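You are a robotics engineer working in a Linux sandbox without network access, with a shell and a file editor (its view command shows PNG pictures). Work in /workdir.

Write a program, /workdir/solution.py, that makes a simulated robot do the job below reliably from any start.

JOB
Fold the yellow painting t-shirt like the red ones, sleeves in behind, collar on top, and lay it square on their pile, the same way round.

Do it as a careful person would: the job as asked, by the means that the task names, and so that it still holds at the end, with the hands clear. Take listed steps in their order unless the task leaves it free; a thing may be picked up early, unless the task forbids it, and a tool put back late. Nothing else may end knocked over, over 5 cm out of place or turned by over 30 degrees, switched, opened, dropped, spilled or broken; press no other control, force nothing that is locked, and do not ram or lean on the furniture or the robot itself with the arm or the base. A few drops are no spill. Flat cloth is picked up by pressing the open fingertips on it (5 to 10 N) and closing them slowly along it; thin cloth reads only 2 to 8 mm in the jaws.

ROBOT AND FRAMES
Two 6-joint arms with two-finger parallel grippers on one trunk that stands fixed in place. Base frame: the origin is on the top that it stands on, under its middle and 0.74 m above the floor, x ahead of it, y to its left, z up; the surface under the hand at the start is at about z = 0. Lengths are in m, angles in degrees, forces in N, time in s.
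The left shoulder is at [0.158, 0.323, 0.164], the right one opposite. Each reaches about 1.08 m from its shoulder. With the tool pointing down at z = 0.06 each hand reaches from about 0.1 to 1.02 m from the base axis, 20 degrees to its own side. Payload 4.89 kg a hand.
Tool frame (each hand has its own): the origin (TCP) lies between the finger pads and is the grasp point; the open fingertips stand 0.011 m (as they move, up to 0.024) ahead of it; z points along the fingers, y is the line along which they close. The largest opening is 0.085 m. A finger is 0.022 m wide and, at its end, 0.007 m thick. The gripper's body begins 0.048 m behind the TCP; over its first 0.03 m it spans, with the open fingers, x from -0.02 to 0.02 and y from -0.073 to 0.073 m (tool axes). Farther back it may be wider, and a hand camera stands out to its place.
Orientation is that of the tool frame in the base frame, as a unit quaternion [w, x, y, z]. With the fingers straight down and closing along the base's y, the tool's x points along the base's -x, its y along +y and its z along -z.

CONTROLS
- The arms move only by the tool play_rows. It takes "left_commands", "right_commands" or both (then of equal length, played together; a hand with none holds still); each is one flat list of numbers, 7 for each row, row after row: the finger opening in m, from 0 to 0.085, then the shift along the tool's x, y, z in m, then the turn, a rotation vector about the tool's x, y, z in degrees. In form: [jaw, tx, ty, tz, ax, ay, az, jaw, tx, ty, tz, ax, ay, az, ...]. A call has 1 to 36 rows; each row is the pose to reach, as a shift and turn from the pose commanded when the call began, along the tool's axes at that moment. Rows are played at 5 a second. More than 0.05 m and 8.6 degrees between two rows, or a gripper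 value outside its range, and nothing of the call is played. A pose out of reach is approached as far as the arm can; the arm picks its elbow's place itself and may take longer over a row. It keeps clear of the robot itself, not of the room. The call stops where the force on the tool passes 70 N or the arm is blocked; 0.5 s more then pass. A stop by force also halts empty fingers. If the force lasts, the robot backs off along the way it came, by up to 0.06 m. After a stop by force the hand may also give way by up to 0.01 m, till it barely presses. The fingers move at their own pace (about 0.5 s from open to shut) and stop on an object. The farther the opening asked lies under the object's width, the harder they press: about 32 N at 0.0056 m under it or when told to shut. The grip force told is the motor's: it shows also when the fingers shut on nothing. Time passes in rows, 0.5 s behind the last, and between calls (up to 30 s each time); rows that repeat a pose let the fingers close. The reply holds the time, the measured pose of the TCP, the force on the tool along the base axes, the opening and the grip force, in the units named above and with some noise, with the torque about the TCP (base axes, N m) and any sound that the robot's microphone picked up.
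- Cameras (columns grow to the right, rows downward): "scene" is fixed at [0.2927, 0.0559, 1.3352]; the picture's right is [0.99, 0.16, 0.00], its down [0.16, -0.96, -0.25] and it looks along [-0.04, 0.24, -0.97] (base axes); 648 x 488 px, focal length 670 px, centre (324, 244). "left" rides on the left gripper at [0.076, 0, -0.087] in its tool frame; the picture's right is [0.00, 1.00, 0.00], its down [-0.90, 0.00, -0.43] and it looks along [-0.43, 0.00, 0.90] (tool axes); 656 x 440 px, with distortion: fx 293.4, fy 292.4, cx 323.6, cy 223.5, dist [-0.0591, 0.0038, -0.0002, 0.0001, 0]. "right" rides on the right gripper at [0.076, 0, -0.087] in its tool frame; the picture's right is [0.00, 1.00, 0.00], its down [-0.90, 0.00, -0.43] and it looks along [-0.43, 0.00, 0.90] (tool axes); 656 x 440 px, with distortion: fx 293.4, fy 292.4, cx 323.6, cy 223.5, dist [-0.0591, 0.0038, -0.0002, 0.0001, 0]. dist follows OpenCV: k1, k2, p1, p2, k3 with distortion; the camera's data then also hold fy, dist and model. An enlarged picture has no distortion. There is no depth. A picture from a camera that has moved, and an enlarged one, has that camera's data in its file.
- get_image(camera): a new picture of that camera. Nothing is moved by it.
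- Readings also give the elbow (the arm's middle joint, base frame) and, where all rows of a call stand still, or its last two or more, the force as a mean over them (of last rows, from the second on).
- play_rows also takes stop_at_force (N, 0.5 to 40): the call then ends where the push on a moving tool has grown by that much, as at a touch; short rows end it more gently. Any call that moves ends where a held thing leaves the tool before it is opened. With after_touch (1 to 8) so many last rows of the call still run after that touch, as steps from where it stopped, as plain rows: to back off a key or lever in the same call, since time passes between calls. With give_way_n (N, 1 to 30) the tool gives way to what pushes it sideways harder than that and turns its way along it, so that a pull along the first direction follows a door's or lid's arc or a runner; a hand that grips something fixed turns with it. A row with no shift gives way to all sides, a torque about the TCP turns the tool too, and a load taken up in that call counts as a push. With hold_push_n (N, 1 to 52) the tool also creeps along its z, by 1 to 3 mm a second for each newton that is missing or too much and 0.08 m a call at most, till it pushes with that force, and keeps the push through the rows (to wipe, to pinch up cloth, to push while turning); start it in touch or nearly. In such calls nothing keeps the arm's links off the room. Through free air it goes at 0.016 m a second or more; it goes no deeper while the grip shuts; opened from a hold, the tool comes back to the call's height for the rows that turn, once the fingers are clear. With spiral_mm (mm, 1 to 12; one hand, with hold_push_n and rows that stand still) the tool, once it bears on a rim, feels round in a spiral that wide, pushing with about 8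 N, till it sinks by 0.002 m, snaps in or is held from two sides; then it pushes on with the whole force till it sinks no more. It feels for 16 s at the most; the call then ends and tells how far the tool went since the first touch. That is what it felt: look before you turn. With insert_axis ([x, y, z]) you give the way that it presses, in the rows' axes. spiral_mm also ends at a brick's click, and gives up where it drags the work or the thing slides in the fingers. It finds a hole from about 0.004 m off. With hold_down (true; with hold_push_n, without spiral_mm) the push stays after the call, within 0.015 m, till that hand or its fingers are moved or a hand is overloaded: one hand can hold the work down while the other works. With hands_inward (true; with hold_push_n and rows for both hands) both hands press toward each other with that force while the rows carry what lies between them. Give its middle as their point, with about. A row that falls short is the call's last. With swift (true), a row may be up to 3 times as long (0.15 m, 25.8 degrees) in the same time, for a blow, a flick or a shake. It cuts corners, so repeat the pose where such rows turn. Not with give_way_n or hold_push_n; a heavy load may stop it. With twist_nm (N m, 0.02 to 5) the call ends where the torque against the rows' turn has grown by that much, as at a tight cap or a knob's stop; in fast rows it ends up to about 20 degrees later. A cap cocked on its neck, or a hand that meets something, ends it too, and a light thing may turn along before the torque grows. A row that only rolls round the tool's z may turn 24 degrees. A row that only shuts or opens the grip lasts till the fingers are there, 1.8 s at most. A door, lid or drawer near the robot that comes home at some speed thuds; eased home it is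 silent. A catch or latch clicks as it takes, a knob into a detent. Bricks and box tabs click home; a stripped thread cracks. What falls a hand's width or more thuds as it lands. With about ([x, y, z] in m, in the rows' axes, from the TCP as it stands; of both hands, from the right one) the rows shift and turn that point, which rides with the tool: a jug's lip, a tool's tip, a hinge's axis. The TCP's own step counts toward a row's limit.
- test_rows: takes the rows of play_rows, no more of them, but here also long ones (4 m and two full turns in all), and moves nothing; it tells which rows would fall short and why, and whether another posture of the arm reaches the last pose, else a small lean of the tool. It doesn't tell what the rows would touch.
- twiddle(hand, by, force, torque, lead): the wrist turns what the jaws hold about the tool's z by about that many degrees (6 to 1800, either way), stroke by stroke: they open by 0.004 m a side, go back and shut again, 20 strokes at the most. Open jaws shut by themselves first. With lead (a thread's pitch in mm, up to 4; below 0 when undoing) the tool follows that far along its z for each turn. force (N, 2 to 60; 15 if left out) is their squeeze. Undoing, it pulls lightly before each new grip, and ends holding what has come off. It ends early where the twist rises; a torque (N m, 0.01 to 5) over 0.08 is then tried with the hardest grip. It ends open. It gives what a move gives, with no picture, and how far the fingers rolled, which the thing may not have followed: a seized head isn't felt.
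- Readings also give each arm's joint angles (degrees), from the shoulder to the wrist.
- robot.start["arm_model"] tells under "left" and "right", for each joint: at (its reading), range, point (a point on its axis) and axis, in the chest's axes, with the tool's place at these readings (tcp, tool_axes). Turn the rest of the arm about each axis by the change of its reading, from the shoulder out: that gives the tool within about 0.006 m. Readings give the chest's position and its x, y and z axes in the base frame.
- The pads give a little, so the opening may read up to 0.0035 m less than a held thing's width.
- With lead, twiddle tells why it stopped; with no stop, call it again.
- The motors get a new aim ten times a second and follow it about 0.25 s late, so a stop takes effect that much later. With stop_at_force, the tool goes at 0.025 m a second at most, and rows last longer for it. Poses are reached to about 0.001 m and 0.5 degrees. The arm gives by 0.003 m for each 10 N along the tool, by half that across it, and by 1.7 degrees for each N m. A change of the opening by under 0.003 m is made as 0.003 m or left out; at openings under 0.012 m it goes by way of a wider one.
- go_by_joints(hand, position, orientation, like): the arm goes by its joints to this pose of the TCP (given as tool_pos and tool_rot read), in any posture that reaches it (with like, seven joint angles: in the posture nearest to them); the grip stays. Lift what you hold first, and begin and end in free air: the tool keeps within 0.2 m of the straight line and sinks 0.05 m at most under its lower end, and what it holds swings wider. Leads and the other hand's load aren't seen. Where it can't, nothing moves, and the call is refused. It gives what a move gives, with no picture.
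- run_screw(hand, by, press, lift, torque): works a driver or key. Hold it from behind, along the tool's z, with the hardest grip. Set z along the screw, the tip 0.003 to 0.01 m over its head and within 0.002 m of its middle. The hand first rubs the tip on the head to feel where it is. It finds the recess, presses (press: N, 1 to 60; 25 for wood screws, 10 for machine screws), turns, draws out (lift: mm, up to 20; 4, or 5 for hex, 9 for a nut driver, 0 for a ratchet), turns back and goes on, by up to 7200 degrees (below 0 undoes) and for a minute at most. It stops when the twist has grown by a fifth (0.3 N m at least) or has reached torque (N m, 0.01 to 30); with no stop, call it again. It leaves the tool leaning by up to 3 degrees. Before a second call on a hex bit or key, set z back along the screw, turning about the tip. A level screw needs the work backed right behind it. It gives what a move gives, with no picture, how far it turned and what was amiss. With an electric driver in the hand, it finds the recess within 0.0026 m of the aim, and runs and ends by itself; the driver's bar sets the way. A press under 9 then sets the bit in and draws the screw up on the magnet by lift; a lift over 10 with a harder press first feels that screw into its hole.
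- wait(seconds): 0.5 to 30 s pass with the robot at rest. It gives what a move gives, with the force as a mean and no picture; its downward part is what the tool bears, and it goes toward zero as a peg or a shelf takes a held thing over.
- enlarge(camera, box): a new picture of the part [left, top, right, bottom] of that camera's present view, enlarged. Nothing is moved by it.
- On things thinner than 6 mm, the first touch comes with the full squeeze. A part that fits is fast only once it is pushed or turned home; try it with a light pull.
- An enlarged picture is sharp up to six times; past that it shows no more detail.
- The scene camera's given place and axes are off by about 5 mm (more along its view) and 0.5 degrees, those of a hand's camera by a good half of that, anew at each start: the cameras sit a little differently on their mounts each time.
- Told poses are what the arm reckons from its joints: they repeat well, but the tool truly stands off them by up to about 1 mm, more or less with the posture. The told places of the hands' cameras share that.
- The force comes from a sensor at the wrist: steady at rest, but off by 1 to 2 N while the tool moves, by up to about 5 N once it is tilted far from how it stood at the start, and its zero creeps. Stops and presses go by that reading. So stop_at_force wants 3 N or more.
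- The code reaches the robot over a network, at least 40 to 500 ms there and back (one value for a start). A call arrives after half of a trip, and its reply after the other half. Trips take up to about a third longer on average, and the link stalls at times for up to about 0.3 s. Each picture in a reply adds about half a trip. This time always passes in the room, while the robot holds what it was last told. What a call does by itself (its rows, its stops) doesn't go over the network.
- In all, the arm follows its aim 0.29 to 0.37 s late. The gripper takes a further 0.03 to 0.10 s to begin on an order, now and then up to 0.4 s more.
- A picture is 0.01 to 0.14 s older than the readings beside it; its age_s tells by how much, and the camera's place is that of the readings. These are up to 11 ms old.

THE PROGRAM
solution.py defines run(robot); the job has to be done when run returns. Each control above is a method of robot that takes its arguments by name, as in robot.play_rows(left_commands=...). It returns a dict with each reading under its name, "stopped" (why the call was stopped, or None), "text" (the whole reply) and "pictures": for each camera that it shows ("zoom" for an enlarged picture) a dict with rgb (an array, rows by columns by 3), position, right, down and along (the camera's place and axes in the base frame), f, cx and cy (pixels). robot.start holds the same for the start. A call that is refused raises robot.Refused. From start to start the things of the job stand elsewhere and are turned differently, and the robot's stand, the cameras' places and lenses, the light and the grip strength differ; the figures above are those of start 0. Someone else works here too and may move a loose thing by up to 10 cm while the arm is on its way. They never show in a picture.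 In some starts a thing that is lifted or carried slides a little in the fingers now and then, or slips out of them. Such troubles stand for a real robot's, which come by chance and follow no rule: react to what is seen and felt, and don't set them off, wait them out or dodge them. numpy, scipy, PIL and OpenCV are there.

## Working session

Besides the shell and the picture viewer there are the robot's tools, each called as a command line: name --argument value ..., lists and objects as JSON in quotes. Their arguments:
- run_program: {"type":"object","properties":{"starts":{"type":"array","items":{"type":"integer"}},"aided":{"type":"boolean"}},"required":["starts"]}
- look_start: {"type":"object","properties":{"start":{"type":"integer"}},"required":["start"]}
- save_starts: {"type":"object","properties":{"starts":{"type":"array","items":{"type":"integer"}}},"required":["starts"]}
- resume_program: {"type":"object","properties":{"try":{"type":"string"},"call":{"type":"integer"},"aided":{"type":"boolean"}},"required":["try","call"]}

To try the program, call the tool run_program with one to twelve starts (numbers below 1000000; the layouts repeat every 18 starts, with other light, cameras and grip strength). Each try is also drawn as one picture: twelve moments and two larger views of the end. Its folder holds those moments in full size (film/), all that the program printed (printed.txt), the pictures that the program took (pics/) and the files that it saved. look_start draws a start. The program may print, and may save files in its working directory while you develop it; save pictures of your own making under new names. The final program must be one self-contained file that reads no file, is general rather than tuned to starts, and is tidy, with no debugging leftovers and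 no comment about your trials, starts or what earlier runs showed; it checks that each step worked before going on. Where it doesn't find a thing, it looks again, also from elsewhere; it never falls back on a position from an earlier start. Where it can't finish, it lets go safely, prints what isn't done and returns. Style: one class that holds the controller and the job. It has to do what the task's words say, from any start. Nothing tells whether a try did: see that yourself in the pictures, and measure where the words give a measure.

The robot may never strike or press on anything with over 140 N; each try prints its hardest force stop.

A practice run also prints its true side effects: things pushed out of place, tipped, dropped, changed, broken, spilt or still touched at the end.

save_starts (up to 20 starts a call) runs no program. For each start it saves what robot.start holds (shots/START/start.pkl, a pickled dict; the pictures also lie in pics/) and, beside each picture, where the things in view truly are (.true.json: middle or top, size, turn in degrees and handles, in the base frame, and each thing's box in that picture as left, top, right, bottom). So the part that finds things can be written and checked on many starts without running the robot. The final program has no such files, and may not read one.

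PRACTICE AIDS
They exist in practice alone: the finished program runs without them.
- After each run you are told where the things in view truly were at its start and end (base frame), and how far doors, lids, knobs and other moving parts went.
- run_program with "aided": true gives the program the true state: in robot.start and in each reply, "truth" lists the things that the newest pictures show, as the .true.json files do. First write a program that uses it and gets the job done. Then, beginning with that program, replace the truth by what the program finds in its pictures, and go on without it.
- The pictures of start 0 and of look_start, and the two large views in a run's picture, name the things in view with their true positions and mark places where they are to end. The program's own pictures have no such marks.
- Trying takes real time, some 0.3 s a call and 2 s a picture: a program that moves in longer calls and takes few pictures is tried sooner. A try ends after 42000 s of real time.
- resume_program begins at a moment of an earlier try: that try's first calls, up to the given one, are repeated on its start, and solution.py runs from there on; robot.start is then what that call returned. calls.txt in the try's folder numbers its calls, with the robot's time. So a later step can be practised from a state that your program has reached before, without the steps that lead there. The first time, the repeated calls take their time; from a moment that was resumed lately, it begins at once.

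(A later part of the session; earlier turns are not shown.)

View /tmp/m.png

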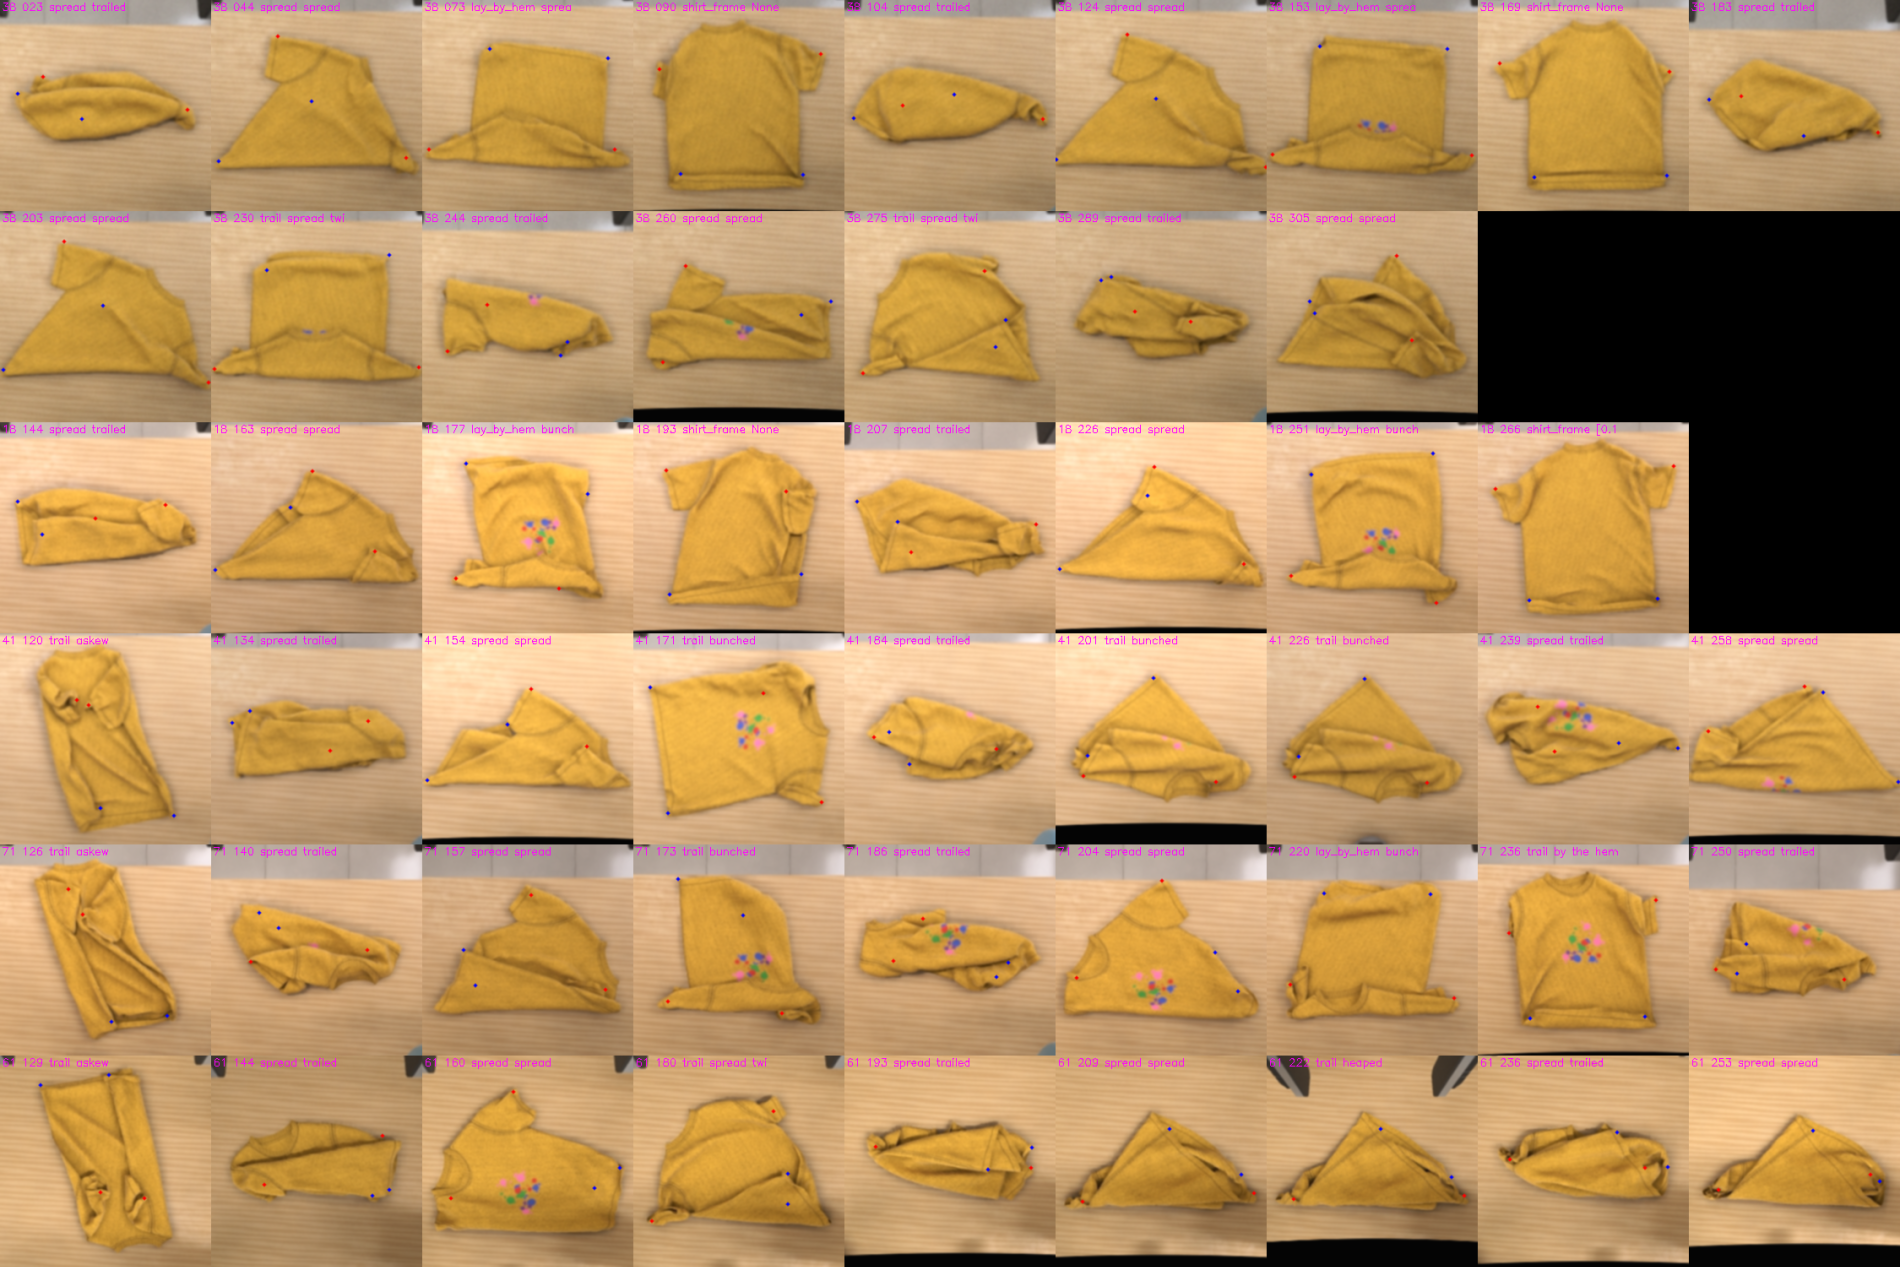

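```bash
cd /workdir/w && wc -l head.py motion.py motion2.py see.py cloth.py pile.py && cat head.py
```

```text
  276 head.py
  163 motion.py
   80 motion2.py
   78 see.py
  262 cloth.py
  243 pile.py
 1102 total
"""Fold the yellow t-shirt like the red ones and lay it square on their pile.

The shirt is opened out by its corners, laid face down, folded in at the sides and up from the
hem. Both hands then lift it by that last fold and lay it on the pile, which brings the collar
out on top. A pile that the two hands cannot work over is slid closer first and back afterwards.

A hand's pose is [x, y, z, yaw, lean x, lean y, jaw]: the place of its shut fingertips, its turn
about the vertical, the way and angle by which its body leans from the upright, and its opening.
A step maps hands to poses, and a route is a list of steps. A frame is [x, y, angle] on the table.
"""
import itertools

import cv2
import numpy as np
from scipy.ndimage import distance_transform_edt
from scipy.optimize import least_squares
from scipy.spatial import cKDTree
from scipy.spatial.transform import Rotation

LEFT, RIGHT = HANDS = (0, 1)
NAME = ("left", "right")
SIDE = (1, -1)
X, Y = np.eye(2)

OPEN = 0.085
TIP = 0.024                                  # from the TCP to the shut fingertips
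CAMERA = np.array([0.076, 0.0, -0.087])      # in the tool frame
DOWN = np.diag([-1.0, 1.0, -1.0])
ROW_SHIFT, ROW_TURN, CALL_ROWS = 0.049, 8.4, 36
TABLE_DEPTH = 0.794                          # from the wall to the open edge
TRAVEL_HEIGHT, HOVER_HEIGHT = 0.13, 0.08
WORK_SPOT = np.array([0.34, 0.0])
MOVES = 17

VIEW_ORIGIN, VIEW_CELLS, CELL = np.array([-0.06, -0.9]), (450, 900), 0.002

LENGTH, WIDTH, PILE_HEIGHT = 0.229, 0.189, 0.042     # of a folded shirt and of the pile


def mirrored(*edges):
    """Points along the given edges (from, to, count) and along their mirror images."""
    half = np.vstack([np.linspace(*edge) for edge in edges])
    return np.vstack([half, half * [1, -1]])


# Outlines from the middle of the hem toward the collar: of the flat shirt without its sleeves, and
# with its sides folded in. That of a folded shirt is from its middle toward its fold.
FLAT_SHAPE = mirrored(((0, 0.01), (0, 0.14), 8), ((0.02, 0.1515), (0.21, 0.1515), 12),
                      ((0.378, 0.13), (0.415, 0.06), 7), ((0.419, 0.03), (0.415, 0.01), 2))
STRIP_SHAPE = mirrored(((0, 0.01), (0, 0.075), 6), ((0.02, 0.088), (0.36, 0.096), 18),
                       ((0.419, 0.03), (0.415, 0.01), 2))
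PILE_SHAPE = mirrored(((0.111, 0.005), (0.108, 0.065), 7), ((0.09, 0.083), (-0.07, 0.088), 12),
                      ((-0.086, 0.075), (-0.1, 0.048), 3), ((-0.095, 0.035), (-0.09, 0.005), 3))


def unit(vector):
    return vector / np.linalg.norm(vector, axis=-1, keepdims=True)


def heading(angle):
    return np.array([np.cos(np.radians(angle)), np.sin(np.radians(angle))])


def bearing(vector):
    return np.degrees(np.arctan2(vector[1], vector[0]))


def nearest_turn(angle, to):
    return (angle - to + 180) % 360 - 180 + to


def axes(frame):
    return np.array([heading(frame[2]), heading(frame[2] + 90)])


def to_table(frame, points):
    return frame[:2] + np.asarray(points) @ axes(frame)


def to_frame(frame, points):
    return (points - frame[:2]) @ axes(frame).T


def pose(place, height, yaw, lean=(0, 0), jaw=0.0):
    return np.array([*place, height, yaw, *lean, jaw], float)


def shifted(start, by=(0, 0), rise=0.0, lean=(0, 0), jaw=None):
    return pose(start[:2] + by, start[2] + rise, start[3], start[4:6] + lean,
                start[6] if jaw is None else jaw)


def at_height(start, height):
    return shifted(start, rise=height - start[2])


def easy_yaw(hand, yaw):
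    """The same turn, counted so that it lies within the range of this hand's last joint."""
    return nearest_turn(yaw, -35 * SIDE[hand])


def tool_frames(poses):
    """TCP positions and tool orientations for an array of poses."""
    tilt = Rotation.from_rotvec(np.c_[-poses[:, 5], poses[:, 4], 0 * poses[:, 4]], degrees=True)
    turns = (tilt * Rotation.from_euler("z", poses[:, 3:4], degrees=True)).as_matrix() @ DOWN
    return poses[:, :3] - TIP * turns[:, :, 2], turns


def arm_sizes(model, chest):
    """The base point and the link lengths of an arm, from the robot's own description."""
    point, axis = np.array(model["point"]), unit(np.array(model["axis"]) + 1e-12)
    across = unit(point[1] - point[0])
    return dict(base=point[0] + chest, shoulder=(point[1] - point[0]) @ across,
                upper=np.linalg.norm(np.cross(point[3] - point[1], across)),
                fore=np.linalg.norm(np.cross(point[4] - point[3], across)),
                offset=(point[5] - point[0]) @ across, wrist=abs((point[6] - point[5]) @ axis[5]),
                hand=abs((model["tcp"] - point[5]) @ axis[6]))


def top_view(picture, height):
    """The picture as the level plane at that height would look from straight above."""
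    cells = np.indices(VIEW_CELLS).transpose(1, 2, 0) * CELL + VIEW_ORIGIN
    rays = np.dstack([cells, np.full(VIEW_CELLS, height)]) - picture["position"]
    depth = np.maximum(rays @ picture["along"], 1e-3)
    u, v = rays @ picture["right"] / depth, rays @ picture["down"] / depth
    radius2 = np.minimum(u * u + v * v, 4)
    dist = picture.get("dist")
    k1, k2 = (0, 0) if dist is None else dist[:2]
    scale = 1 + radius2 * (k1 + radius2 * k2)
    column = picture["cx"] - 0.5 + picture["f"] * u * scale
    row = picture["cy"] - 0.5 + picture.get("fy", picture["f"]) * v * scale
    maps = [np.clip(m, -9, 9999).astype(np.float32) for m in (column, row)]
    view = cv2.remap(np.ascontiguousarray(picture["rgb"]), *maps, cv2.INTER_LINEAR)
    return cv2.GaussianBlur(view.astype(np.float32), (0, 0), 0.8) + 4


def yellow(view):
    red, green, blue = view.transpose(2, 0, 1)
    return (np.log(green / blue) > 0.58) & (red > green) & (green > 25)


def red(view):
    return (np.log(view[..., 0] / view[..., 1]) > 0.45) & ~yellow(view) & (view[..., 0] > 25)


def far_edge(views):
    """The x at which the wooden top ends ahead, where its warm colour drops along a whole line."""
    drops = 0
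    for view in views:
        warmth, lit = np.log(view[..., 0] / view[..., 2]), view.min(axis=2) > 30
        drops += np.clip(np.where(lit[:-4] & lit[4:], warmth[:-4] - warmth[4:], 0), 0, 0.3).sum(axis=1)
    x = VIEW_ORIGIN[0] + CELL * np.arange(2, VIEW_CELLS[0] - 2)
    return x[np.argmax(drops * (x > 0.45))]


def area(outline):
    return cv2.contourArea(outline.astype(np.float32))


def middle(outline):
    moments = cv2.moments((1000 * outline).astype(np.float32))
    return np.array([moments["m10"], moments["m01"]]) / moments["m00"] / 1000


def outline_of(mask, least=0.006):
    """The outline of the largest patch on the table, or None if none has the least area."""
    mask = cv2.morphologyEx(mask.astype(np.uint8), cv2.MORPH_CLOSE, np.ones((3, 3), np.uint8))
    contours = cv2.findContours(mask, cv2.RETR_EXTERNAL, cv2.CHAIN_APPROX_NONE)[0]
    outlines = [VIEW_ORIGIN + CELL * contour[:, 0, ::-1] for contour in contours]
    outlines = [o for o in outlines if area(o) > least and middle(o)[0] < 0.62]
    return max(outlines, key=area, default=None)


def inside(outline):
    """The cells of a top view that lie within the outline."""
    cells = np.round((outline - VIEW_ORIGIN) / CELL).astype(np.int32)[:, ::-1]
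    return cv2.fillPoly(np.zeros(VIEW_CELLS, np.uint8), [cells], 1) > 0


def sample(image, places):
    """The values of a top view at these places."""
    cells = np.round((places - VIEW_ORIGIN) / CELL).astype(int)
    return image[tuple(np.clip(cells, 0, np.subtract(VIEW_CELLS, 1)).T)]


def fit(shape, outline, frame):
    """The frame near the given one in which the shape lies best on the outline, and its gaps."""
    tree = cKDTree(outline)

    def gaps(trial):
        return tree.query(to_table(trial, shape))[0]

    for scale in (0.03, 0.006):
        frame = least_squares(gaps, frame, loss="cauchy", f_scale=scale, x_scale=[1, 1, 250]).x
    return frame, gaps(frame)


def extreme(outline, direction):
    return outline[np.argmax(outline @ direction)]


def around(outline, point, radius):
    """The places within the outline that lie within the radius of the point."""
    places = VIEW_ORIGIN + CELL * np.argwhere(inside(outline))
    return places[np.linalg.norm(places - point, axis=1) < radius]


def tips_of(outline):
    """The points at which the cloth sticks out, those with the least cloth about them first."""
    hull = cv2.convexHull(outline.astype(np.float32))[:, 0].astype(float)
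    tips = []
    for tip in sorted(hull, key=lambda point: len(around(outline, point, 0.12))):
        if all(np.linalg.norm(tip - other) > 0.05 for other in tips):
            tips.append(tip)
    return tips


def far_hem(outline):
    """The left and right corner of a hem that lies on the far side, or None if none lies so."""
    far = outline[outline[:, 0] > outline[:, 0].max() - 0.14]
    corners = np.array([extreme(far, (1, 0.6 * side)) + extreme(far, (1, 1.2 * side)) for side in SIDE]) / 2
    across = corners[LEFT] - corners[RIGHT]
    frame = np.array([*corners.mean(axis=0), bearing(across) + 90])
    half = np.linalg.norm(across) / 2
    shape = mirrored(((0, 0), (0, half), 8), ((0.015, half), (0.1, half), 5))
    gaps = cKDTree(outline).query(to_table(frame, shape))[0]
    return corners if 0.115 < half < 0.17 and gaps.mean() < 0.013 else None


def collar_of(outline, direction):
    """The middle between the two tips of the collar, at the shirt's end in that direction."""
    hull = cv2.approxPolyDP(cv2.convexHull(outline.astype(np.float32)), 0.003, True)[:, 0]
    sides = np.roll(hull, -1, axis=0) - hull
    return extreme((hull + sides / 2)[np.linalg.norm(sides, axis=1) > 0.07], direction)


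def centre_line(outline, frame, offset):
    """The frame, turned to run through the collar and at the offset from the middle of the body."""
    along, across = to_frame(frame, outline).T
    marks = [to_frame(frame, collar_of(outline, axes(frame)[0]))]
    for level in np.linspace(0.05, 0.21, 8):
        row = across[np.abs(along - level) < 0.006]
        marks.append((level, (row.max() + row.min()) / 2 + offset))
    slope, start = np.polyfit(*np.transpose(marks), 1)
    return np.array([*to_table(frame, (0, start)), frame[2] + np.degrees(slope)])


def overhang(outline, frame):
    """How far the outline reaches past the four sides of a folded shirt in that frame."""
    local = to_frame(frame, outline)
    return np.array([-local.min(axis=0), local.max(axis=0)]) - [LENGTH / 2, WIDTH / 2]


def sticking_out(outline):
    """How far any narrow part of the outline stands out from its body."""
    core = distance_transform_edt(inside(outline)) * CELL > 0.02
    return sample(distance_transform_edt(~core), outline).max() * CELL - 0.02


def painted(view, outline):
    """Whether the paint marks of the shirt's front show within the outline."""
    within = cv2.erode(inside(outline).astype(np.uint8), np.ones((9, 9), np.uint8)) > 0
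    marks = (view[..., 2] > view[..., 1]) | (view[..., 1] > 1.1 * view[..., 0])
    return (within & marks & (view.max(axis=2) > 50)).sum() * CELL ** 2 > 0.0003


def swing(start, end, rise):
    """Poses along the arc on which an edge of the cloth is turned over."""
    start = shifted(start, jaw=0)
    return [shifted(start + share * (end - start), rise=rise * height)
            for share, height in ((0.08, 0.35), (0.28, 0.8), (0.5, 1), (0.72, 0.8), (0.92, 0.35), (1, 0))]


def together(paths):
    """The route on which each hand follows its own list of poses."""
    return [dict(zip(paths, poses)) for poses in zip(*paths.values())]
```

```bash
cd /workdir/w && cat motion.py motion2.py
```

```text
class ShirtFolder:
    """The controller of the two arms and the job that they do."""

    def __init__(self, robot):
        self.robot = robot
        self.state = robot.start
        self.arms = [arm_sizes(robot.start["arm_model"][name], robot.start["chest position"])
                     for name in NAME]
        self.at = np.array([self.measured(hand, easy_yaw(hand, 0), OPEN) for hand in HANDS])
        self.holding = set()
        self.edge = far_edge(top_view(picture, 0) for picture in robot.start["pictures"].values())
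        self.facing = 1 if self.edge < 0.65 else -1      # the way along x from the wall across the table
        self.lies = "heaped"      # how the shirt was last put down
        self.misses = 0
        self.shirt = WORK_SPOT    # where the shirt is looked for first
        self.pile = None          # the pile's frame as last seen
        self.home = None          # its frame before it was slid
        self.stacked = False

    # The arms

    @property
    def walls(self):
        """The least and the greatest x that the arms may reach."""
        return (self.edge - TABLE_DEPTH, np.inf) if self.facing > 0 else (-np.inf, self.edge)

    def read(self, hand, what):
        return np.array(self.state[f"{NAME[hand]}_{what}"], float)

    def measured(self, hand, yaw, jaw):
        """The pose that the hand reports, with its yaw counted near the given one."""
        turn = Rotation.from_quat(np.roll(self.read(hand, "tool_rot"), -1)).as_matrix()
        along = turn[:, 2]
        lean = -along[:2] * np.degrees(np.arccos(min(1, -along[2]))) / (np.hypot(*along[:2]) + 1e-9)
        leaned = tool_frames(pose((0, 0), 0, 0, lean)[None])[1][0]
        yaw = nearest_turn(-bearing(leaned.T @ turn[:, 0]), yaw)
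        return np.array([*(self.read(hand, "tool_pos") + TIP * along), yaw, *lean, jaw])

    def links(self, hand, poses):
        """The arm at these poses: its parts as rows of balls (x, y, z, radius), how far back its
        elbow stands, and whether its joints reach."""
        arm = self.arms[hand]
        tcp, turns = tool_frames(poses)
        along = turns[:, :, 2]
        wrist = tcp - arm["hand"] * along
        x, y = (wrist - arm["base"])[:, :2].T
        swing = np.arctan2(y, x) + SIDE[hand] * np.arcsin(np.minimum(1, arm["offset"] / np.hypot(x, y)))
        ahead = np.c_[np.cos(swing), np.sin(swing), 0 * swing]
        aside = np.c_[np.sin(swing), -np.cos(swing), 0 * swing]
        out, across = unit(np.cross(aside, along)), SIDE[hand] * aside
        bend = wrist - arm["wrist"] * out
        forward, up = ((bend - arm["base"]) * ahead).sum(1), (bend - arm["base"])[:, 2]
        span = np.hypot(forward, up)
        cosine = (arm["upper"] ** 2 + span ** 2 - arm["fore"] ** 2) / (2 * arm["upper"] * span)
        slope = (np.arctan2(up, forward) + np.arccos(np.clip(cosine, -1, 1)))[:, None]
        base = arm["base"] + 0 * wrist
        elbow = base + arm["upper"] * (np.cos(slope) * ahead + np.sin(slope) * [0, 0, 1])
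        shoulder, cuff = arm["shoulder"] * across, bend - arm["offset"] * across
        camera = tcp + turns @ CAMERA

        def balls(*parts):
            rows = [np.linspace(np.c_[a, radius + 0 * x], np.c_[b, radius + 0 * x], count, axis=1)
                    for a, b, radius, count in parts]
            return np.concatenate(rows, axis=1)

        roll = np.degrees(np.arctan2((np.cross(out, turns[:, :, 0]) * along).sum(1),
                                     -(out * turns[:, :, 0]).sum(1)))
        roll = nearest_turn(roll, poses[:, 3] - np.degrees(swing))
        return dict(
            root=balls((base * [1, 1, 0.3], base, 0.07, 3), (base + shoulder / 2, base + shoulder * 1.15, 0.06, 3),
                       (base + shoulder, elbow + shoulder, 0.05, 9)),
            arm=balls((elbow, elbow + shoulder, 0.06, 4), (elbow, cuff, 0.04, 9)),
            wrist=balls((cuff, bend, 0.045, 4), (bend, wrist, 0.045, 3)),
            hand=balls((wrist, tcp - 0.08 * along, 0.044, 5), (camera, camera, 0.025, 1),
                       (tcp - 0.04 * along, tcp, 0.02, 2)),
            rear=np.minimum(elbow[:, 0] - 0.053 * across[:, 0], elbow[:, 0] + 0.207 * across[:, 0])
            - 0.06 * np.abs(ahead[:, 0]),
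            reaches=(np.hypot(x, y) > arm["offset"] + 0.03) & (span > 0.125)
            & (span < arm["upper"] + arm["fore"] - 0.012) & (np.abs(roll) < 170))

    @staticmethod
    def gap(first, second):
        """The least distance between two sets of balls, for each row."""
        apart = np.linalg.norm(first[:, :, None, :3] - second[:, None, :, :3], axis=3)
        return (apart - first[:, :, None, 3] - second[:, None, :, 3]).min(axis=(1, 2))

    def room(self, rows, cloth=None):
        """The least room that the arms have in these rows: from each other, the trunk, the walls,
        the table and any hanging cloth. It is below zero where they cannot go."""
        arms = [self.links(hand, rows[:, hand]) for hand in HANDS]
        if not all(arm["reaches"].all() and arm["rear"].min() > self.walls[0] for arm in arms):
            return -1.0
        moving = [np.concatenate([arm["arm"], arm["wrist"], arm["hand"]], axis=1) for arm in arms]
        least = [self.gap(*moving) - 0.005]
        for hand, arm in enumerate(arms):
            x, y, z, radius = moving[hand].T
            least += [np.hypot(x, y) - radius - 0.05, self.walls[1] - x - radius, z - radius + 0.02,
                      self.gap(arm["wrist"], arm["root"][:, 3:]) - 0.044, self.gap(arm["hand"], arm["root"]) - 0.04,
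                      self.gap(moving[1 - hand], arm["root"]) - 0.035]
            if cloth is not None:
                least.append(self.gap(np.concatenate([arm["root"], arm["arm"], arm["wrist"]], axis=1), cloth))
        return min(part.min() for part in least)

    def keep_off_wall(self, rows, ease):
        """The rows with each hand leaning forward by as much as keeps its elbow off the wall."""
        rows, index = rows.copy(), np.arange(len(rows))
        for hand in HANDS:
            extra = np.zeros(len(rows))
            for _ in range(20):
                leaning = rows[:, hand] + np.outer(extra, np.eye(7)[4])
                too_far = self.links(hand, leaning)["rear"] < self.walls[0] + 0.002
                if not too_far.any():
                    break
                extra += 2.5 * too_far
            rows[:, hand, 4] += (extra - ease * np.abs(index[:, None] - index)).max(axis=1)
        return rows

    @staticmethod
    def subdivide(start, rows, shift, turn):
        """Rows from start through the given ones, none farther than shift and turn from the last."""
        rows = np.array([start, *rows])
        tcp, turns = tool_frames(rows.reshape(-1, 7))
        tcp, turns = tcp.reshape(-1, 2, 3), turns.reshape(-1, 2, 3, 3)
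        change = np.diff(rows, axis=0)
        angles = np.maximum(np.linalg.norm(change[..., 3:6], axis=2), np.degrees(np.arccos(np.clip(
            (np.einsum("nhij,nhij->nh", turns[1:], turns[:-1]) - 1) / 2, -1, 1))))
        counts = np.maximum(np.linalg.norm(np.diff(tcp, axis=0), axis=2) / shift, angles / turn)
        result = []
        for first, last, count in zip(rows, rows[1:], np.ceil(counts.max(axis=1) + 1e-9).astype(int)):
            leg = np.linspace(first, last, count + 1)[1:]
            leg[..., 6] = last[:, 6]
            result.extend(leg)
        return np.array(result)

    def rows(self, route, shift=ROW_SHIFT, turn=ROW_TURN, start=None):
        """The poses of both hands along the route, row by row."""
        start = self.at if start is None else start
        corners = [start]
        for step in route:
            corners.append(np.array([step.get(hand, corners[-1][hand]) for hand in HANDS]))
        rows = self.subdivide(start, corners[1:], 0.95 * shift, 0.95 * turn)
        return self.subdivide(start, self.keep_off_wall(rows, turn / 2), shift, turn)

    def commands(self, rows):
        """The rows as the robot takes them, for the hands that have something to do."""
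        busy = [hand for hand in HANDS if np.abs(rows[:, hand] - self.at[hand]).max() > 1e-6]
        commands = {}
        for hand in busy or HANDS:
            tcp, turns = tool_frames(np.vstack([self.at[hand], rows[:, hand]]))
            turned = Rotation.from_matrix(turns[0].T @ turns[1:]).as_rotvec(degrees=True)
            table = np.c_[rows[:, hand, 6], (tcp[1:] - tcp[0]) @ turns[0], turned]
            commands[f"{NAME[hand]}_commands"] = table.ravel().tolist()
        return commands

    def allowed(self, route):
        """Whether the robot says that it can follow the route from here."""
        rows = self.rows(route, 0.3, 60)
        rows = rows[np.unique(np.linspace(0, len(rows) - 1, CALL_ROWS).round().astype(int))]
        try:
            return "fall short" not in self.robot.test_rows(**self.commands(rows))["text"]
        except self.robot.Refused:
            return False

    def play(self, route, shift=ROW_SHIFT):
        """Move along the route. Raises RuntimeError where an arm is stopped or the cloth is lost."""
        rows = self.rows(route, shift)
        while len(rows):
            batch, rows = rows[:CALL_ROWS], rows[CALL_ROWS:]
            self.state = self.robot.play_rows(**self.commands(batch))
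            self.at = batch[-1].copy()
            stopped = self.state["stopped"]
            if stopped or self.error() > 0.015:
                reached = self.readings(batch[-1])
                row = np.abs((batch - reached)[..., :6] * [1, 1, 1, 0.005, 0.005, 0.005]).sum(axis=(1, 2)).argmin()
                self.at = self.readings(batch[row])
                if "left the tool" not in str(stopped):
                    raise RuntimeError(f"an arm did not get where it should ({stopped or 'it fell short'})")
                rest = [*batch[row + 1:], *rows]
                rows = self.subdivide(self.at, rest, shift, ROW_TURN) if rest else []
            if not all(self.has_cloth(hand) for hand in self.holding):
                raise RuntimeError("the shirt slipped out of a hand")

    def touch_down(self, route):
        """Move down along the route, but no farther than to a firm touch."""
        rows = self.rows(route, 0.012)
        self.state = self.robot.play_rows(**self.commands(rows), stop_at_force=15)
        self.at = self.readings(rows[-1]) if self.state["stopped"] else rows[-1].copy()

    def readings(self, near):
        return np.array([self.measured(hand, near[hand, 3], near[hand, 6]) for hand in HANDS])

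    def error(self):
        return np.linalg.norm((self.readings(self.at) - self.at)[:, :3], axis=1).max()

    def has_cloth(self, hand):
        return 0.001 < self.read(hand, "width") < 0.03

    def ways_to(self, goal):
        """Routes through free air to the poses of the goal, the simplest first."""
        def raised(step):
            return {hand: at_height(p, max(p[2], TRAVEL_HEIGHT)) for hand, p in step.items()}

        rest = {hand: pose((0.44, 0.3 * SIDE[hand]), 0.22, -70 * SIDE[hand], jaw=self.at[hand, 6])
                for hand in HANDS}
        up = raised({hand: shifted(p, 0.04 * (rest[hand] - p)[:2]) for hand, p in enumerate(self.at)})
        over = raised(goal)
        in_turn = [[{hand: p} for hand, p in order] for order in itertools.permutations(over.items())]
        for detour in ([], [rest], *([{hand: rest[hand]}] for hand in HANDS)):
            for across in ([over], *in_turn[:2 * len(goal) - 2]):
                route = [up, *detour, *across, {**up, **goal}]
                yield [step for step in route if step is not up or self.at[:, 2].min() < TRAVEL_HEIGHT]

    def within_reach(self, route):
        """Whether the model lets the arms follow the route, once they stand at its first step."""
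        first = np.array([route[0].get(hand, self.at[hand]) for hand in HANDS])
        start = self.keep_off_wall(first[None], 0)[0]
        return self.room(self.rows(route, 0.07, 20, start)) >= 0

    def reach(self, routes):
        """Go to the first step of the first route that can be followed; return it, or None."""
        least = np.clip(self.room(self.at[None]) - 0.005, -0.03, 0)
        for route in routes:
            if self.within_reach(route):
                ways = (way for way in self.ways_to(route[0]) if self.room(self.rows(way, 0.07, 20)) >= least)
                for way in itertools.islice(ways, 2):
                    if self.allowed(way + route[1:]):
                        self.play(way)
                        if self.error() > 0.0015:
                            self.at = self.readings(self.at)
                        return route
        return None

    def parking_places(self, hand):
        """Poses out of the other hand's way, the nearest to the work first."""
        side = SIDE[hand]
        for place, height, yaw in (((0.42, 0.42), 0.2, -70), ((0.45, 0.65), 0.3, -30), ((0.3, 0.82), 0.36, 0)):
            yield pose((place[0], side * place[1]), height, side * yaw, jaw=self.at[hand, 6])

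    def alone(self, hand, route):
        """The route of one hand, once for each place at which the other hand can wait."""
        for parked in self.parking_places(1 - hand):
            yield [{hand: route[0], 1 - hand: parked}, *({hand: p} for p in route[1:])]
```

```bash
cd /workdir/w && cat see.py cloth.py
```

```text
    # Seeing

    def picture(self, camera):
        return self.robot.get_image(camera=camera)["pictures"][camera]

    def views(self, hand, spot, radius):
        """Steps that put the hand's camera over the spot, with nothing of the arms in its way."""
        height = radius / 0.42
        cone = np.array([[[*(spot + share * radius * heading(angle)), (1 - share) * height, 0.01]
                          for share in (0.4, 0.6, 0.8) for angle in range(0, 360, 30)]])
        for yaw in SIDE[hand] * np.array([0, -40, 40, -80]):
            looking = pose((0, 0), 0, yaw, 11.5 * heading(yaw), OPEN)
            tcp, turns = tool_frames(looking[None])
            looking[:3] = [*spot, height] - tcp[0] - turns[0] @ CAMERA
            for route in self.alone(hand, [looking]):
                rows = self.keep_off_wall(np.array([[route[0][LEFT], route[0][RIGHT]]]), 0)
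                if abs(rows[0, hand, 4] - looking[4]) < 6 and self.room(rows, cone) >= 0:
                    yield route

    def look(self, spot, radius):
        """A picture that shows the table within the radius of the spot, from as straight above
        as a hand can get."""
        near = RIGHT if spot[1] < -0.2 else LEFT
        for out, hand in itertools.product((0, 0.05, 0.1, 0.15), (near, 1 - near)):
            if self.reach(self.views(hand, spot + out * X, radius + out / 3)):
                return self.picture(NAME[hand])
        raise RuntimeError("the arms find no way to look at the table")

    def find(self, colour, spot, radius, height):
        """A top view and the outline in it of the thing of that colour, which is looked for at
        the spot and then all over the table."""
        for spot, size in ((spot, radius), *((WORK_SPOT + y * Y, 0.26) for y in (0, 0.45, -0.45))):
            for _ in range(3):
                view = top_view(self.look(spot, size), height)
                outline = outline_of(colour(view))
                if outline is None:
                    break
                centre = (outline.min(axis=0) + outline.max(axis=0)) / 2
                if np.linalg.norm(centre - spot) < 0.06 and size == radius:
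                    return view, outline
                spot, size = centre, radius
        raise RuntimeError(f"nothing {colour.__name__} is to be seen on the table")

    def find_shirt(self, radius=0.245, height=0.006):
        view, outline = self.find(yellow, self.shirt, radius, height)
        self.shirt = (outline.min(axis=0) + outline.max(axis=0)) / 2
        return view, outline

    def shirt_frame(self, shape, outline):
        """The frame in which the shape lies on the shirt, or None if the shirt is not so shaped."""
        hem = extreme(outline, -self.facing * X)[0]
        frame, gaps = fit(shape, outline, np.array([hem, middle(outline)[1], bearing(self.facing * X)]))
        return frame if gaps.mean() < 0.009 and gaps.max() < 0.035 else None

    def find_pile(self, spot):
        """Measure the frame of the top red shirt: its middle, and the way from collar to fold."""
        ring = np.array([(-0.092, 0) + radius * heading(angle) for radius in np.arange(0.03, 0.065, 0.003)
                         for angle in range(-60, 61, 5)])
        for radius in (0.17, 0.22):
            view, outline = self.find(red, spot, radius, 0.034)
            creases = np.abs(cv2.Laplacian(cv2.GaussianBlur(np.log(view[..., 0]), (0, 0), 1), cv2.CV_32F))
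            spot, _, angle = cv2.minAreaRect(outline.astype(np.float32))
            fits = [fit(PILE_SHAPE, outline, np.array([*spot, angle + turn])) for turn in range(0, 360, 90)]
            scores = [sample(creases, to_table(frame, ring)).mean() / (gaps.mean() + 0.002) for frame, gaps in fits]
            frame, gaps = fits[np.argmax(scores)]
            if gaps.mean() < 0.006:
                self.pile = frame
                return
            spot = middle(outline)
        raise RuntimeError("the red shirts do not show as a neat pile")

    def still_there(self, hand, place, outline):
        """Whether the hand's camera shows the cloth about the place as the outline has it."""
        spots = place + np.array([radius * heading(angle) for radius in (0.01, 0.02, 0.03, 0.04)
                                  for angle in range(0, 360, 15)])
        seen = yellow(top_view(self.picture(NAME[hand]), 0.008))
        return (sample(seen, spots) != sample(inside(outline), spots)).mean() < 0.3

    # Handling cloth

    def pinch(self, grips, drift):
        """Press the open fingertips on the cloth and shut them along it while they drift."""
        before = {hand: self.read(hand, "wrist_force")[2] for hand in grips}
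        self.play([{hand: at_height(grip, 0.04) for hand, grip in grips.items()}])
        self.touch_down([{hand: at_height(self.at[hand], 0.00018 * np.hypot(*self.at[hand, 4:6]) - 0.0015)
                          for hand in grips}])
        for _ in range(3):
            push = {hand: self.read(hand, "wrist_force")[2] - before[hand] for hand in grips}
            amiss = {hand: force - 7.5 for hand, force in push.items() if not 3.5 < force < 14}
            if not amiss:
                break
            self.play([{hand: shifted(self.at[hand], rise=0.0004 * excess) for hand, excess in amiss.items()}])
        opening = max(grip[6] for grip in grips.values())
        jaws = [*np.arange(opening - 0.007, 0.0115, -0.007), 0, 0]
        self.play([{hand: shifted(self.at[hand], share * drift, 0.003 * share, jaw=jaw) for hand in grips}
                   for share, jaw in zip(np.linspace(0, 1, len(jaws) + 1)[1:], jaws)])
        return all(self.has_cloth(hand) for hand in grips)

    def meets_evenly(self, grips):
        """Whether both fingers of each hand come down on the table together."""
        step = np.array([grips.get(hand, self.at[hand]) for hand in HANDS])
        leaning = self.keep_off_wall(step[None], 0)[0]
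        return all(abs(leaning[hand, 4:6] @ heading(grip[3] + 90)) < 8 or grip[2] > 0 for hand, grip in grips.items())

    def take(self, routes, outline, inward, purpose):
        """Pinch the cloth at the first step of the first route that can be followed, and return
        the rest of that route. Where the cloth is not there or not caught, return None."""
        def from_above(route):
            hover = {hand: at_height(p, max(p[2], HOVER_HEIGHT)) for hand, p in route[0].items()}
            return [hover, *route]

        route = self.reach(from_above(route) for route in routes if self.meets_evenly(route[0]))
        if not route:
            raise RuntimeError(f"the arms find no way to {purpose}")
        grips = {hand: p for hand, p in route[1].items() if p[2] < HOVER_HEIGHT}
        hand = min(grips)
        if self.still_there(hand, grips[hand][:2], outline):
            if self.pinch(grips, 0.009 * inward):
                self.holding, self.misses = set(grips), 0
                return route[2:]
            self.let_go()
        self.misses += 1
        if self.misses % 3 == 0:
            raise RuntimeError(f"the fingers did not catch the cloth to {purpose}")
        return None

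    @staticmethod
    def stroke(ends, onward, jaw=0.03):
        """A route that lets go at these poses and strokes the edge flat in the given direction."""
        moves = ((0.002, 0), (0.004, 0), (0.006, 0.001), (0.025, 0.005), (0.045, 0.01), (0.05, 0.05))
        return [{hand: shifted(end, by * onward, rise, jaw=jaw) for hand, end in ends.items()}
                for by, rise in moves]

    def release(self, route):
        self.holding = set()
        self.play(route)

    def let_go(self):
        """Open the shut hands where they are and draw them up."""
        shut = {hand: self.at[hand] for hand in HANDS if self.at[hand, 6] == 0}
        self.release(self.stroke(shut, 0 * X, 0.045))

    # Opening the shirt out

    def trailing(self, hand, yaw, turn):
        """Poses that hang the shirt from the hand and drag it down across the table."""
        yaw = nearest_turn(bearing(self.facing * X) + turn, yaw)
        return [pose(WORK_SPOT + self.facing * y * Y, height, yaw)
                for y, height in (*[(0.17, 0.57)] * 5, (0.17, 0.4), (-0.23, 0.03), (-0.27, 0.011))]

    @staticmethod
    def tip_grips(hand, outline, tip):
        """The poses in which the hand can pinch across the tip, each with its turn from the cloth."""
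        inward = unit(around(outline, tip, 0.045).mean(axis=0) - tip)
        return [(pose(tip + 0.025 * inward, 0, easy_yaw(hand, bearing(inward) + turn), lean * inward, 0.04), turn)
                for lean in (0, 20, 35) for turn in (0, 180)]

    def trail(self, outline, tips):
        """Hang the shirt from the first of the tips that a hand can take, and lay it out long."""
        def routes():
            for tip in tips:
                near = LEFT if tip[1] > 0 else RIGHT
                for hand in (near, 1 - near):
                    for grip, turn in self.tip_grips(hand, outline, tip):
                        lifted = shifted(grip, 0.2 * (WORK_SPOT - tip), 0.2, jaw=0)
                        yield from self.alone(hand, [grip, lifted, *self.trailing(hand, grip[3], turn)])

        route = self.take(routes(), outline, 0 * X, "lift the shirt")
        if route:
            self.lay_out(route)

    def lay_out(self, route):
        self.play(route)
        self.let_go()
        self.lies, self.shirt = "trailed", WORK_SPOT - 0.07 * self.facing * Y

    def stretch(self, limit):
        """Draw the hands apart till the cloth between them is taut, and return their distance."""
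        def pull():
            return self.read(RIGHT, "wrist_force")[1] - self.read(LEFT, "wrist_force")[1]

        slack, span = pull(), self.at[LEFT, 1] - self.at[RIGHT, 1]
        while span < limit - 0.002:
            step = min(limit / 24, limit - span)
            self.play([{hand: shifted(self.at[hand], SIDE[hand] * step / 2 * Y) for hand in HANDS}])
            span += step
            if pull() > slack + 2.5:
                return span - limit / 32
        return span

    def hang_and_lay(self, outline, choices, inward, limit, up, down):
        """Take the shirt with both hands, stretch it at the end of the way up and lay it along
        the way down, both given as (x, height). Return the distance between the hands, or None."""
        def level(way, span, yaws):
            return [{hand: pose((x, SIDE[hand] * span / 2), height, yaws[hand]) for hand in HANDS}
                    for x, height in way]

        def routes():
            for choice in choices:
                grips = {hand: grip for hand, (grip, _) in enumerate(choice)}
                yaws = [nearest_turn(turn - 90 * side, grip[3]) for side, (grip, turn) in zip(SIDE, choice)]
                span = min(np.linalg.norm((grips[LEFT] - grips[RIGHT])[:2]), limit, 0.37)
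                lifted = {hand: shifted(grip, rise=0.09, jaw=0) for hand, grip in grips.items()}
                yield [grips, lifted, *level([*up, up[-1]], span, yaws), *level(down, limit, yaws)]

        route = self.take(routes(), outline, inward, "spread the shirt")
        if not route:
            return None
        self.play(route[:-len(down)])
        span = self.stretch(limit)
        route = level(down, span, self.at[:, 3])
        self.play(route)
        self.release(self.stroke(route[-1], 0.4 * np.sign(down[-1][0] - down[0][0]) * X, 0.04))
        return span

    def spread(self, outline, direction):
        """Spread the shirt between its tip in that direction and the one farthest from it."""
        first = extreme(outline, direction)
        second = outline[np.argmax(np.linalg.norm(outline - first, axis=1))]
        tips = sorted((first, second), key=lambda tip: -tip[1])
        choices = sorted(itertools.product(*(self.tip_grips(hand, outline, tips[hand]) for hand in HANDS)),
                         key=lambda choice: sum(np.hypot(*grip[4:6]) + turn / 20 for grip, turn in choice))
        span = self.hang_and_lay(outline, choices, 0 * X, 0.46, ((0.43, 0.28), (0.51, 0.4)),
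                                 ((0.53, 0.276), (0.435, 0.176), (0.315, 0.066), (0.255, 0.016), (0.215, 0.011)))
        if span:
            self.shirt = WORK_SPOT
            self.lies = "bunched" if span < 0.37 else {"trailed": "spread"}.get(self.lies, "spread twice")

    def lay_by_hem(self, outline, corners):
        """Hang the shirt from the corners of its hem and lay it flat, collar first."""
        across = unit(corners[LEFT] - corners[RIGHT])
        inward = heading(bearing(across) + 90)
        grips = [(pose(corners[hand] + 0.013 * inward - 0.016 * SIDE[hand] * across, 0,
                       easy_yaw(hand, bearing(-SIDE[hand] * across)), jaw=0.04), 0) for hand in HANDS]
        end = max(0.15, self.edge - 0.405) if self.facing > 0 else self.edge - 0.1
        way = [(end + self.facing * x, height) for x, height in (
            (0.315, 0.33), (0.425, 0.476), (0.475, 0.476), (0.425, 0.406), (0.275, 0.246), (0.135, 0.096),
            (0.055, 0.021), (0, 0.011))]
        if self.hang_and_lay(outline, [grips], inward, 0.284, way[:3], way[3:]):
            self.lies, self.shirt = "by the hem", np.array([end + 0.185 * self.facing, 0])

    def open_out(self):
        """Make the next move toward a shirt that lies flat and face down. True once it does."""
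        view, outline = self.find_shirt(0.17 if self.lies == "heaped" else 0.245)
        tips, hem = tips_of(outline), far_hem(outline)
        if self.lies in ("by the hem", "askew"):
            face_up = painted(view, outline)
            if self.lies != "askew" and not face_up and self.shirt_frame(FLAT_SHAPE, outline) is not None:
                return True
            sleeve = extreme(outline, self.facing * np.array([0.5, 1 if face_up else -1]))
            self.trail(outline, [sleeve, *tips])
        elif self.lies == "trailed":
            self.spread(outline, self.facing * Y)
        elif self.lies != "heaped" and hem is not None:
            self.lay_by_hem(outline, hem)
        elif self.lies == "spread":
            self.spread(outline, X)
        elif self.lies == "heaped":
            self.trail(outline, np.roll(tips, -(self.misses // 3), axis=0))
        else:
            self.trail(outline, [extreme(outline, X), *tips])
        return False

    # Folding

    def fold(self, outline, choices, inward, purpose):
        """Turn an edge over. Each choice maps the hands to their grip, end pose and rise."""
        def routes():
            for choice in choices:
                arcs = together({hand: swing(shifted(grip, 0.009 * inward, 0.003), end, rise)
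                                 for hand, (grip, end, rise) in choice.items()})
                yield [{hand: grip for hand, (grip, _, _) in choice.items()}, *arcs, *self.stroke(arcs[-1], inward)]

        route = self.take(routes(), outline, inward, purpose)
        if route:
            self.play(route[:6])
            self.release(route[6:])
        return bool(route)

    def fold_side(self, side):
        """Fold one side, with its sleeve, onto the back: first side 1, then side -1."""
        outline = self.find_shirt()[1]
        frame = self.shirt_frame(FLAT_SHAPE[side * FLAT_SHAPE[:, 1] > -0.07], outline)
        if frame is None:
            raise RuntimeError("the shirt does not lie flat")
        frame = centre_line(outline, frame, 0.029 if side < 0 else 0)
        inward = -side * axes(frame)[1]
        local = to_frame(frame, outline) * [1, side]
        edge = local[np.abs(local[:, 0] - 0.028) < 0.006, 1].max()
        upper = local[local[:, 0] > 0.26]
        level, cuff = upper[upper[:, 1] > upper[:, 1].max() - 0.012].mean(axis=0)
        moves = [(0.025, edge, 0.196 - edge, 0.022, 0), (level, cuff, 0.204 - cuff, 0.55 * (cuff - 0.12), 20)]
        near = LEFT if inward[1] < 0 else RIGHT

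        ahead = self.facing * axes(frame)[0]

        def choice(splay, *turns):
            result = {}
            for hand, turn, move in zip((near, 1 - near), turns, moves[::self.facing]):
                along, start, end, rise, lean = move
                yaw, apart = easy_yaw(hand, bearing(ahead) + turn), splay * (hand != near) * ahead
                result[hand] = (pose(to_table(frame, (along, side * (start - 0.005))), 0, yaw, apart, 0.04),
                                pose(to_table(frame, (along, side * end)), 0.015, yaw, apart + lean * inward), rise)
            return result

        choices = itertools.starmap(choice, itertools.product((0, 12, 24), (180, 0), (180, 0)))
        return self.fold(outline, choices, inward, "fold a side in")

    def edge_grips(self, frame, outline, jaw, splay):
        """Grips near both ends of the edge from which the frame points into the cloth."""
        along, across = to_frame(frame, outline).T
        grips = {}
        for hand in HANDS:
            side = SIDE[hand] * self.facing
            place = (side * across)[np.abs(along - 0.03) < 0.012].max() - 0.024
            edge = along[np.abs(side * across - place) < 0.006].min()
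            outward = side * axes(frame)[1]
            grips[hand] = pose(to_table(frame, (edge + jaw / 2 - 0.015, side * place)), 0,
                               easy_yaw(hand, bearing(-outward)), splay * outward, jaw)
        return grips

    def fold_up(self):
        """Fold the hem up onto the back, so that the shirt is as long as those on the pile."""
        outline = self.find_shirt()[1]
        frame = self.shirt_frame(STRIP_SHAPE, outline)
        if frame is None:
            raise RuntimeError("the sides are not folded in straight")
        inward = axes(frame)[0]
        crease = (outline @ inward).max() - LENGTH + 0.004

        def choice(splay):
            grips = self.edge_grips(frame, outline, 0.04, splay)
            return {hand: (grip, shifted(grip, (2 * (crease - grip[:2] @ inward) - 0.026) * inward, 0.0325,
                                         35 * inward, 0), 0.11) for hand, grip in grips.items()}

        done = self.fold(outline, map(choice, (0, 8, 16)), inward, "fold the hem up")
        if done:
            self.shirt = self.shirt + 0.1 * inward
        return done
```

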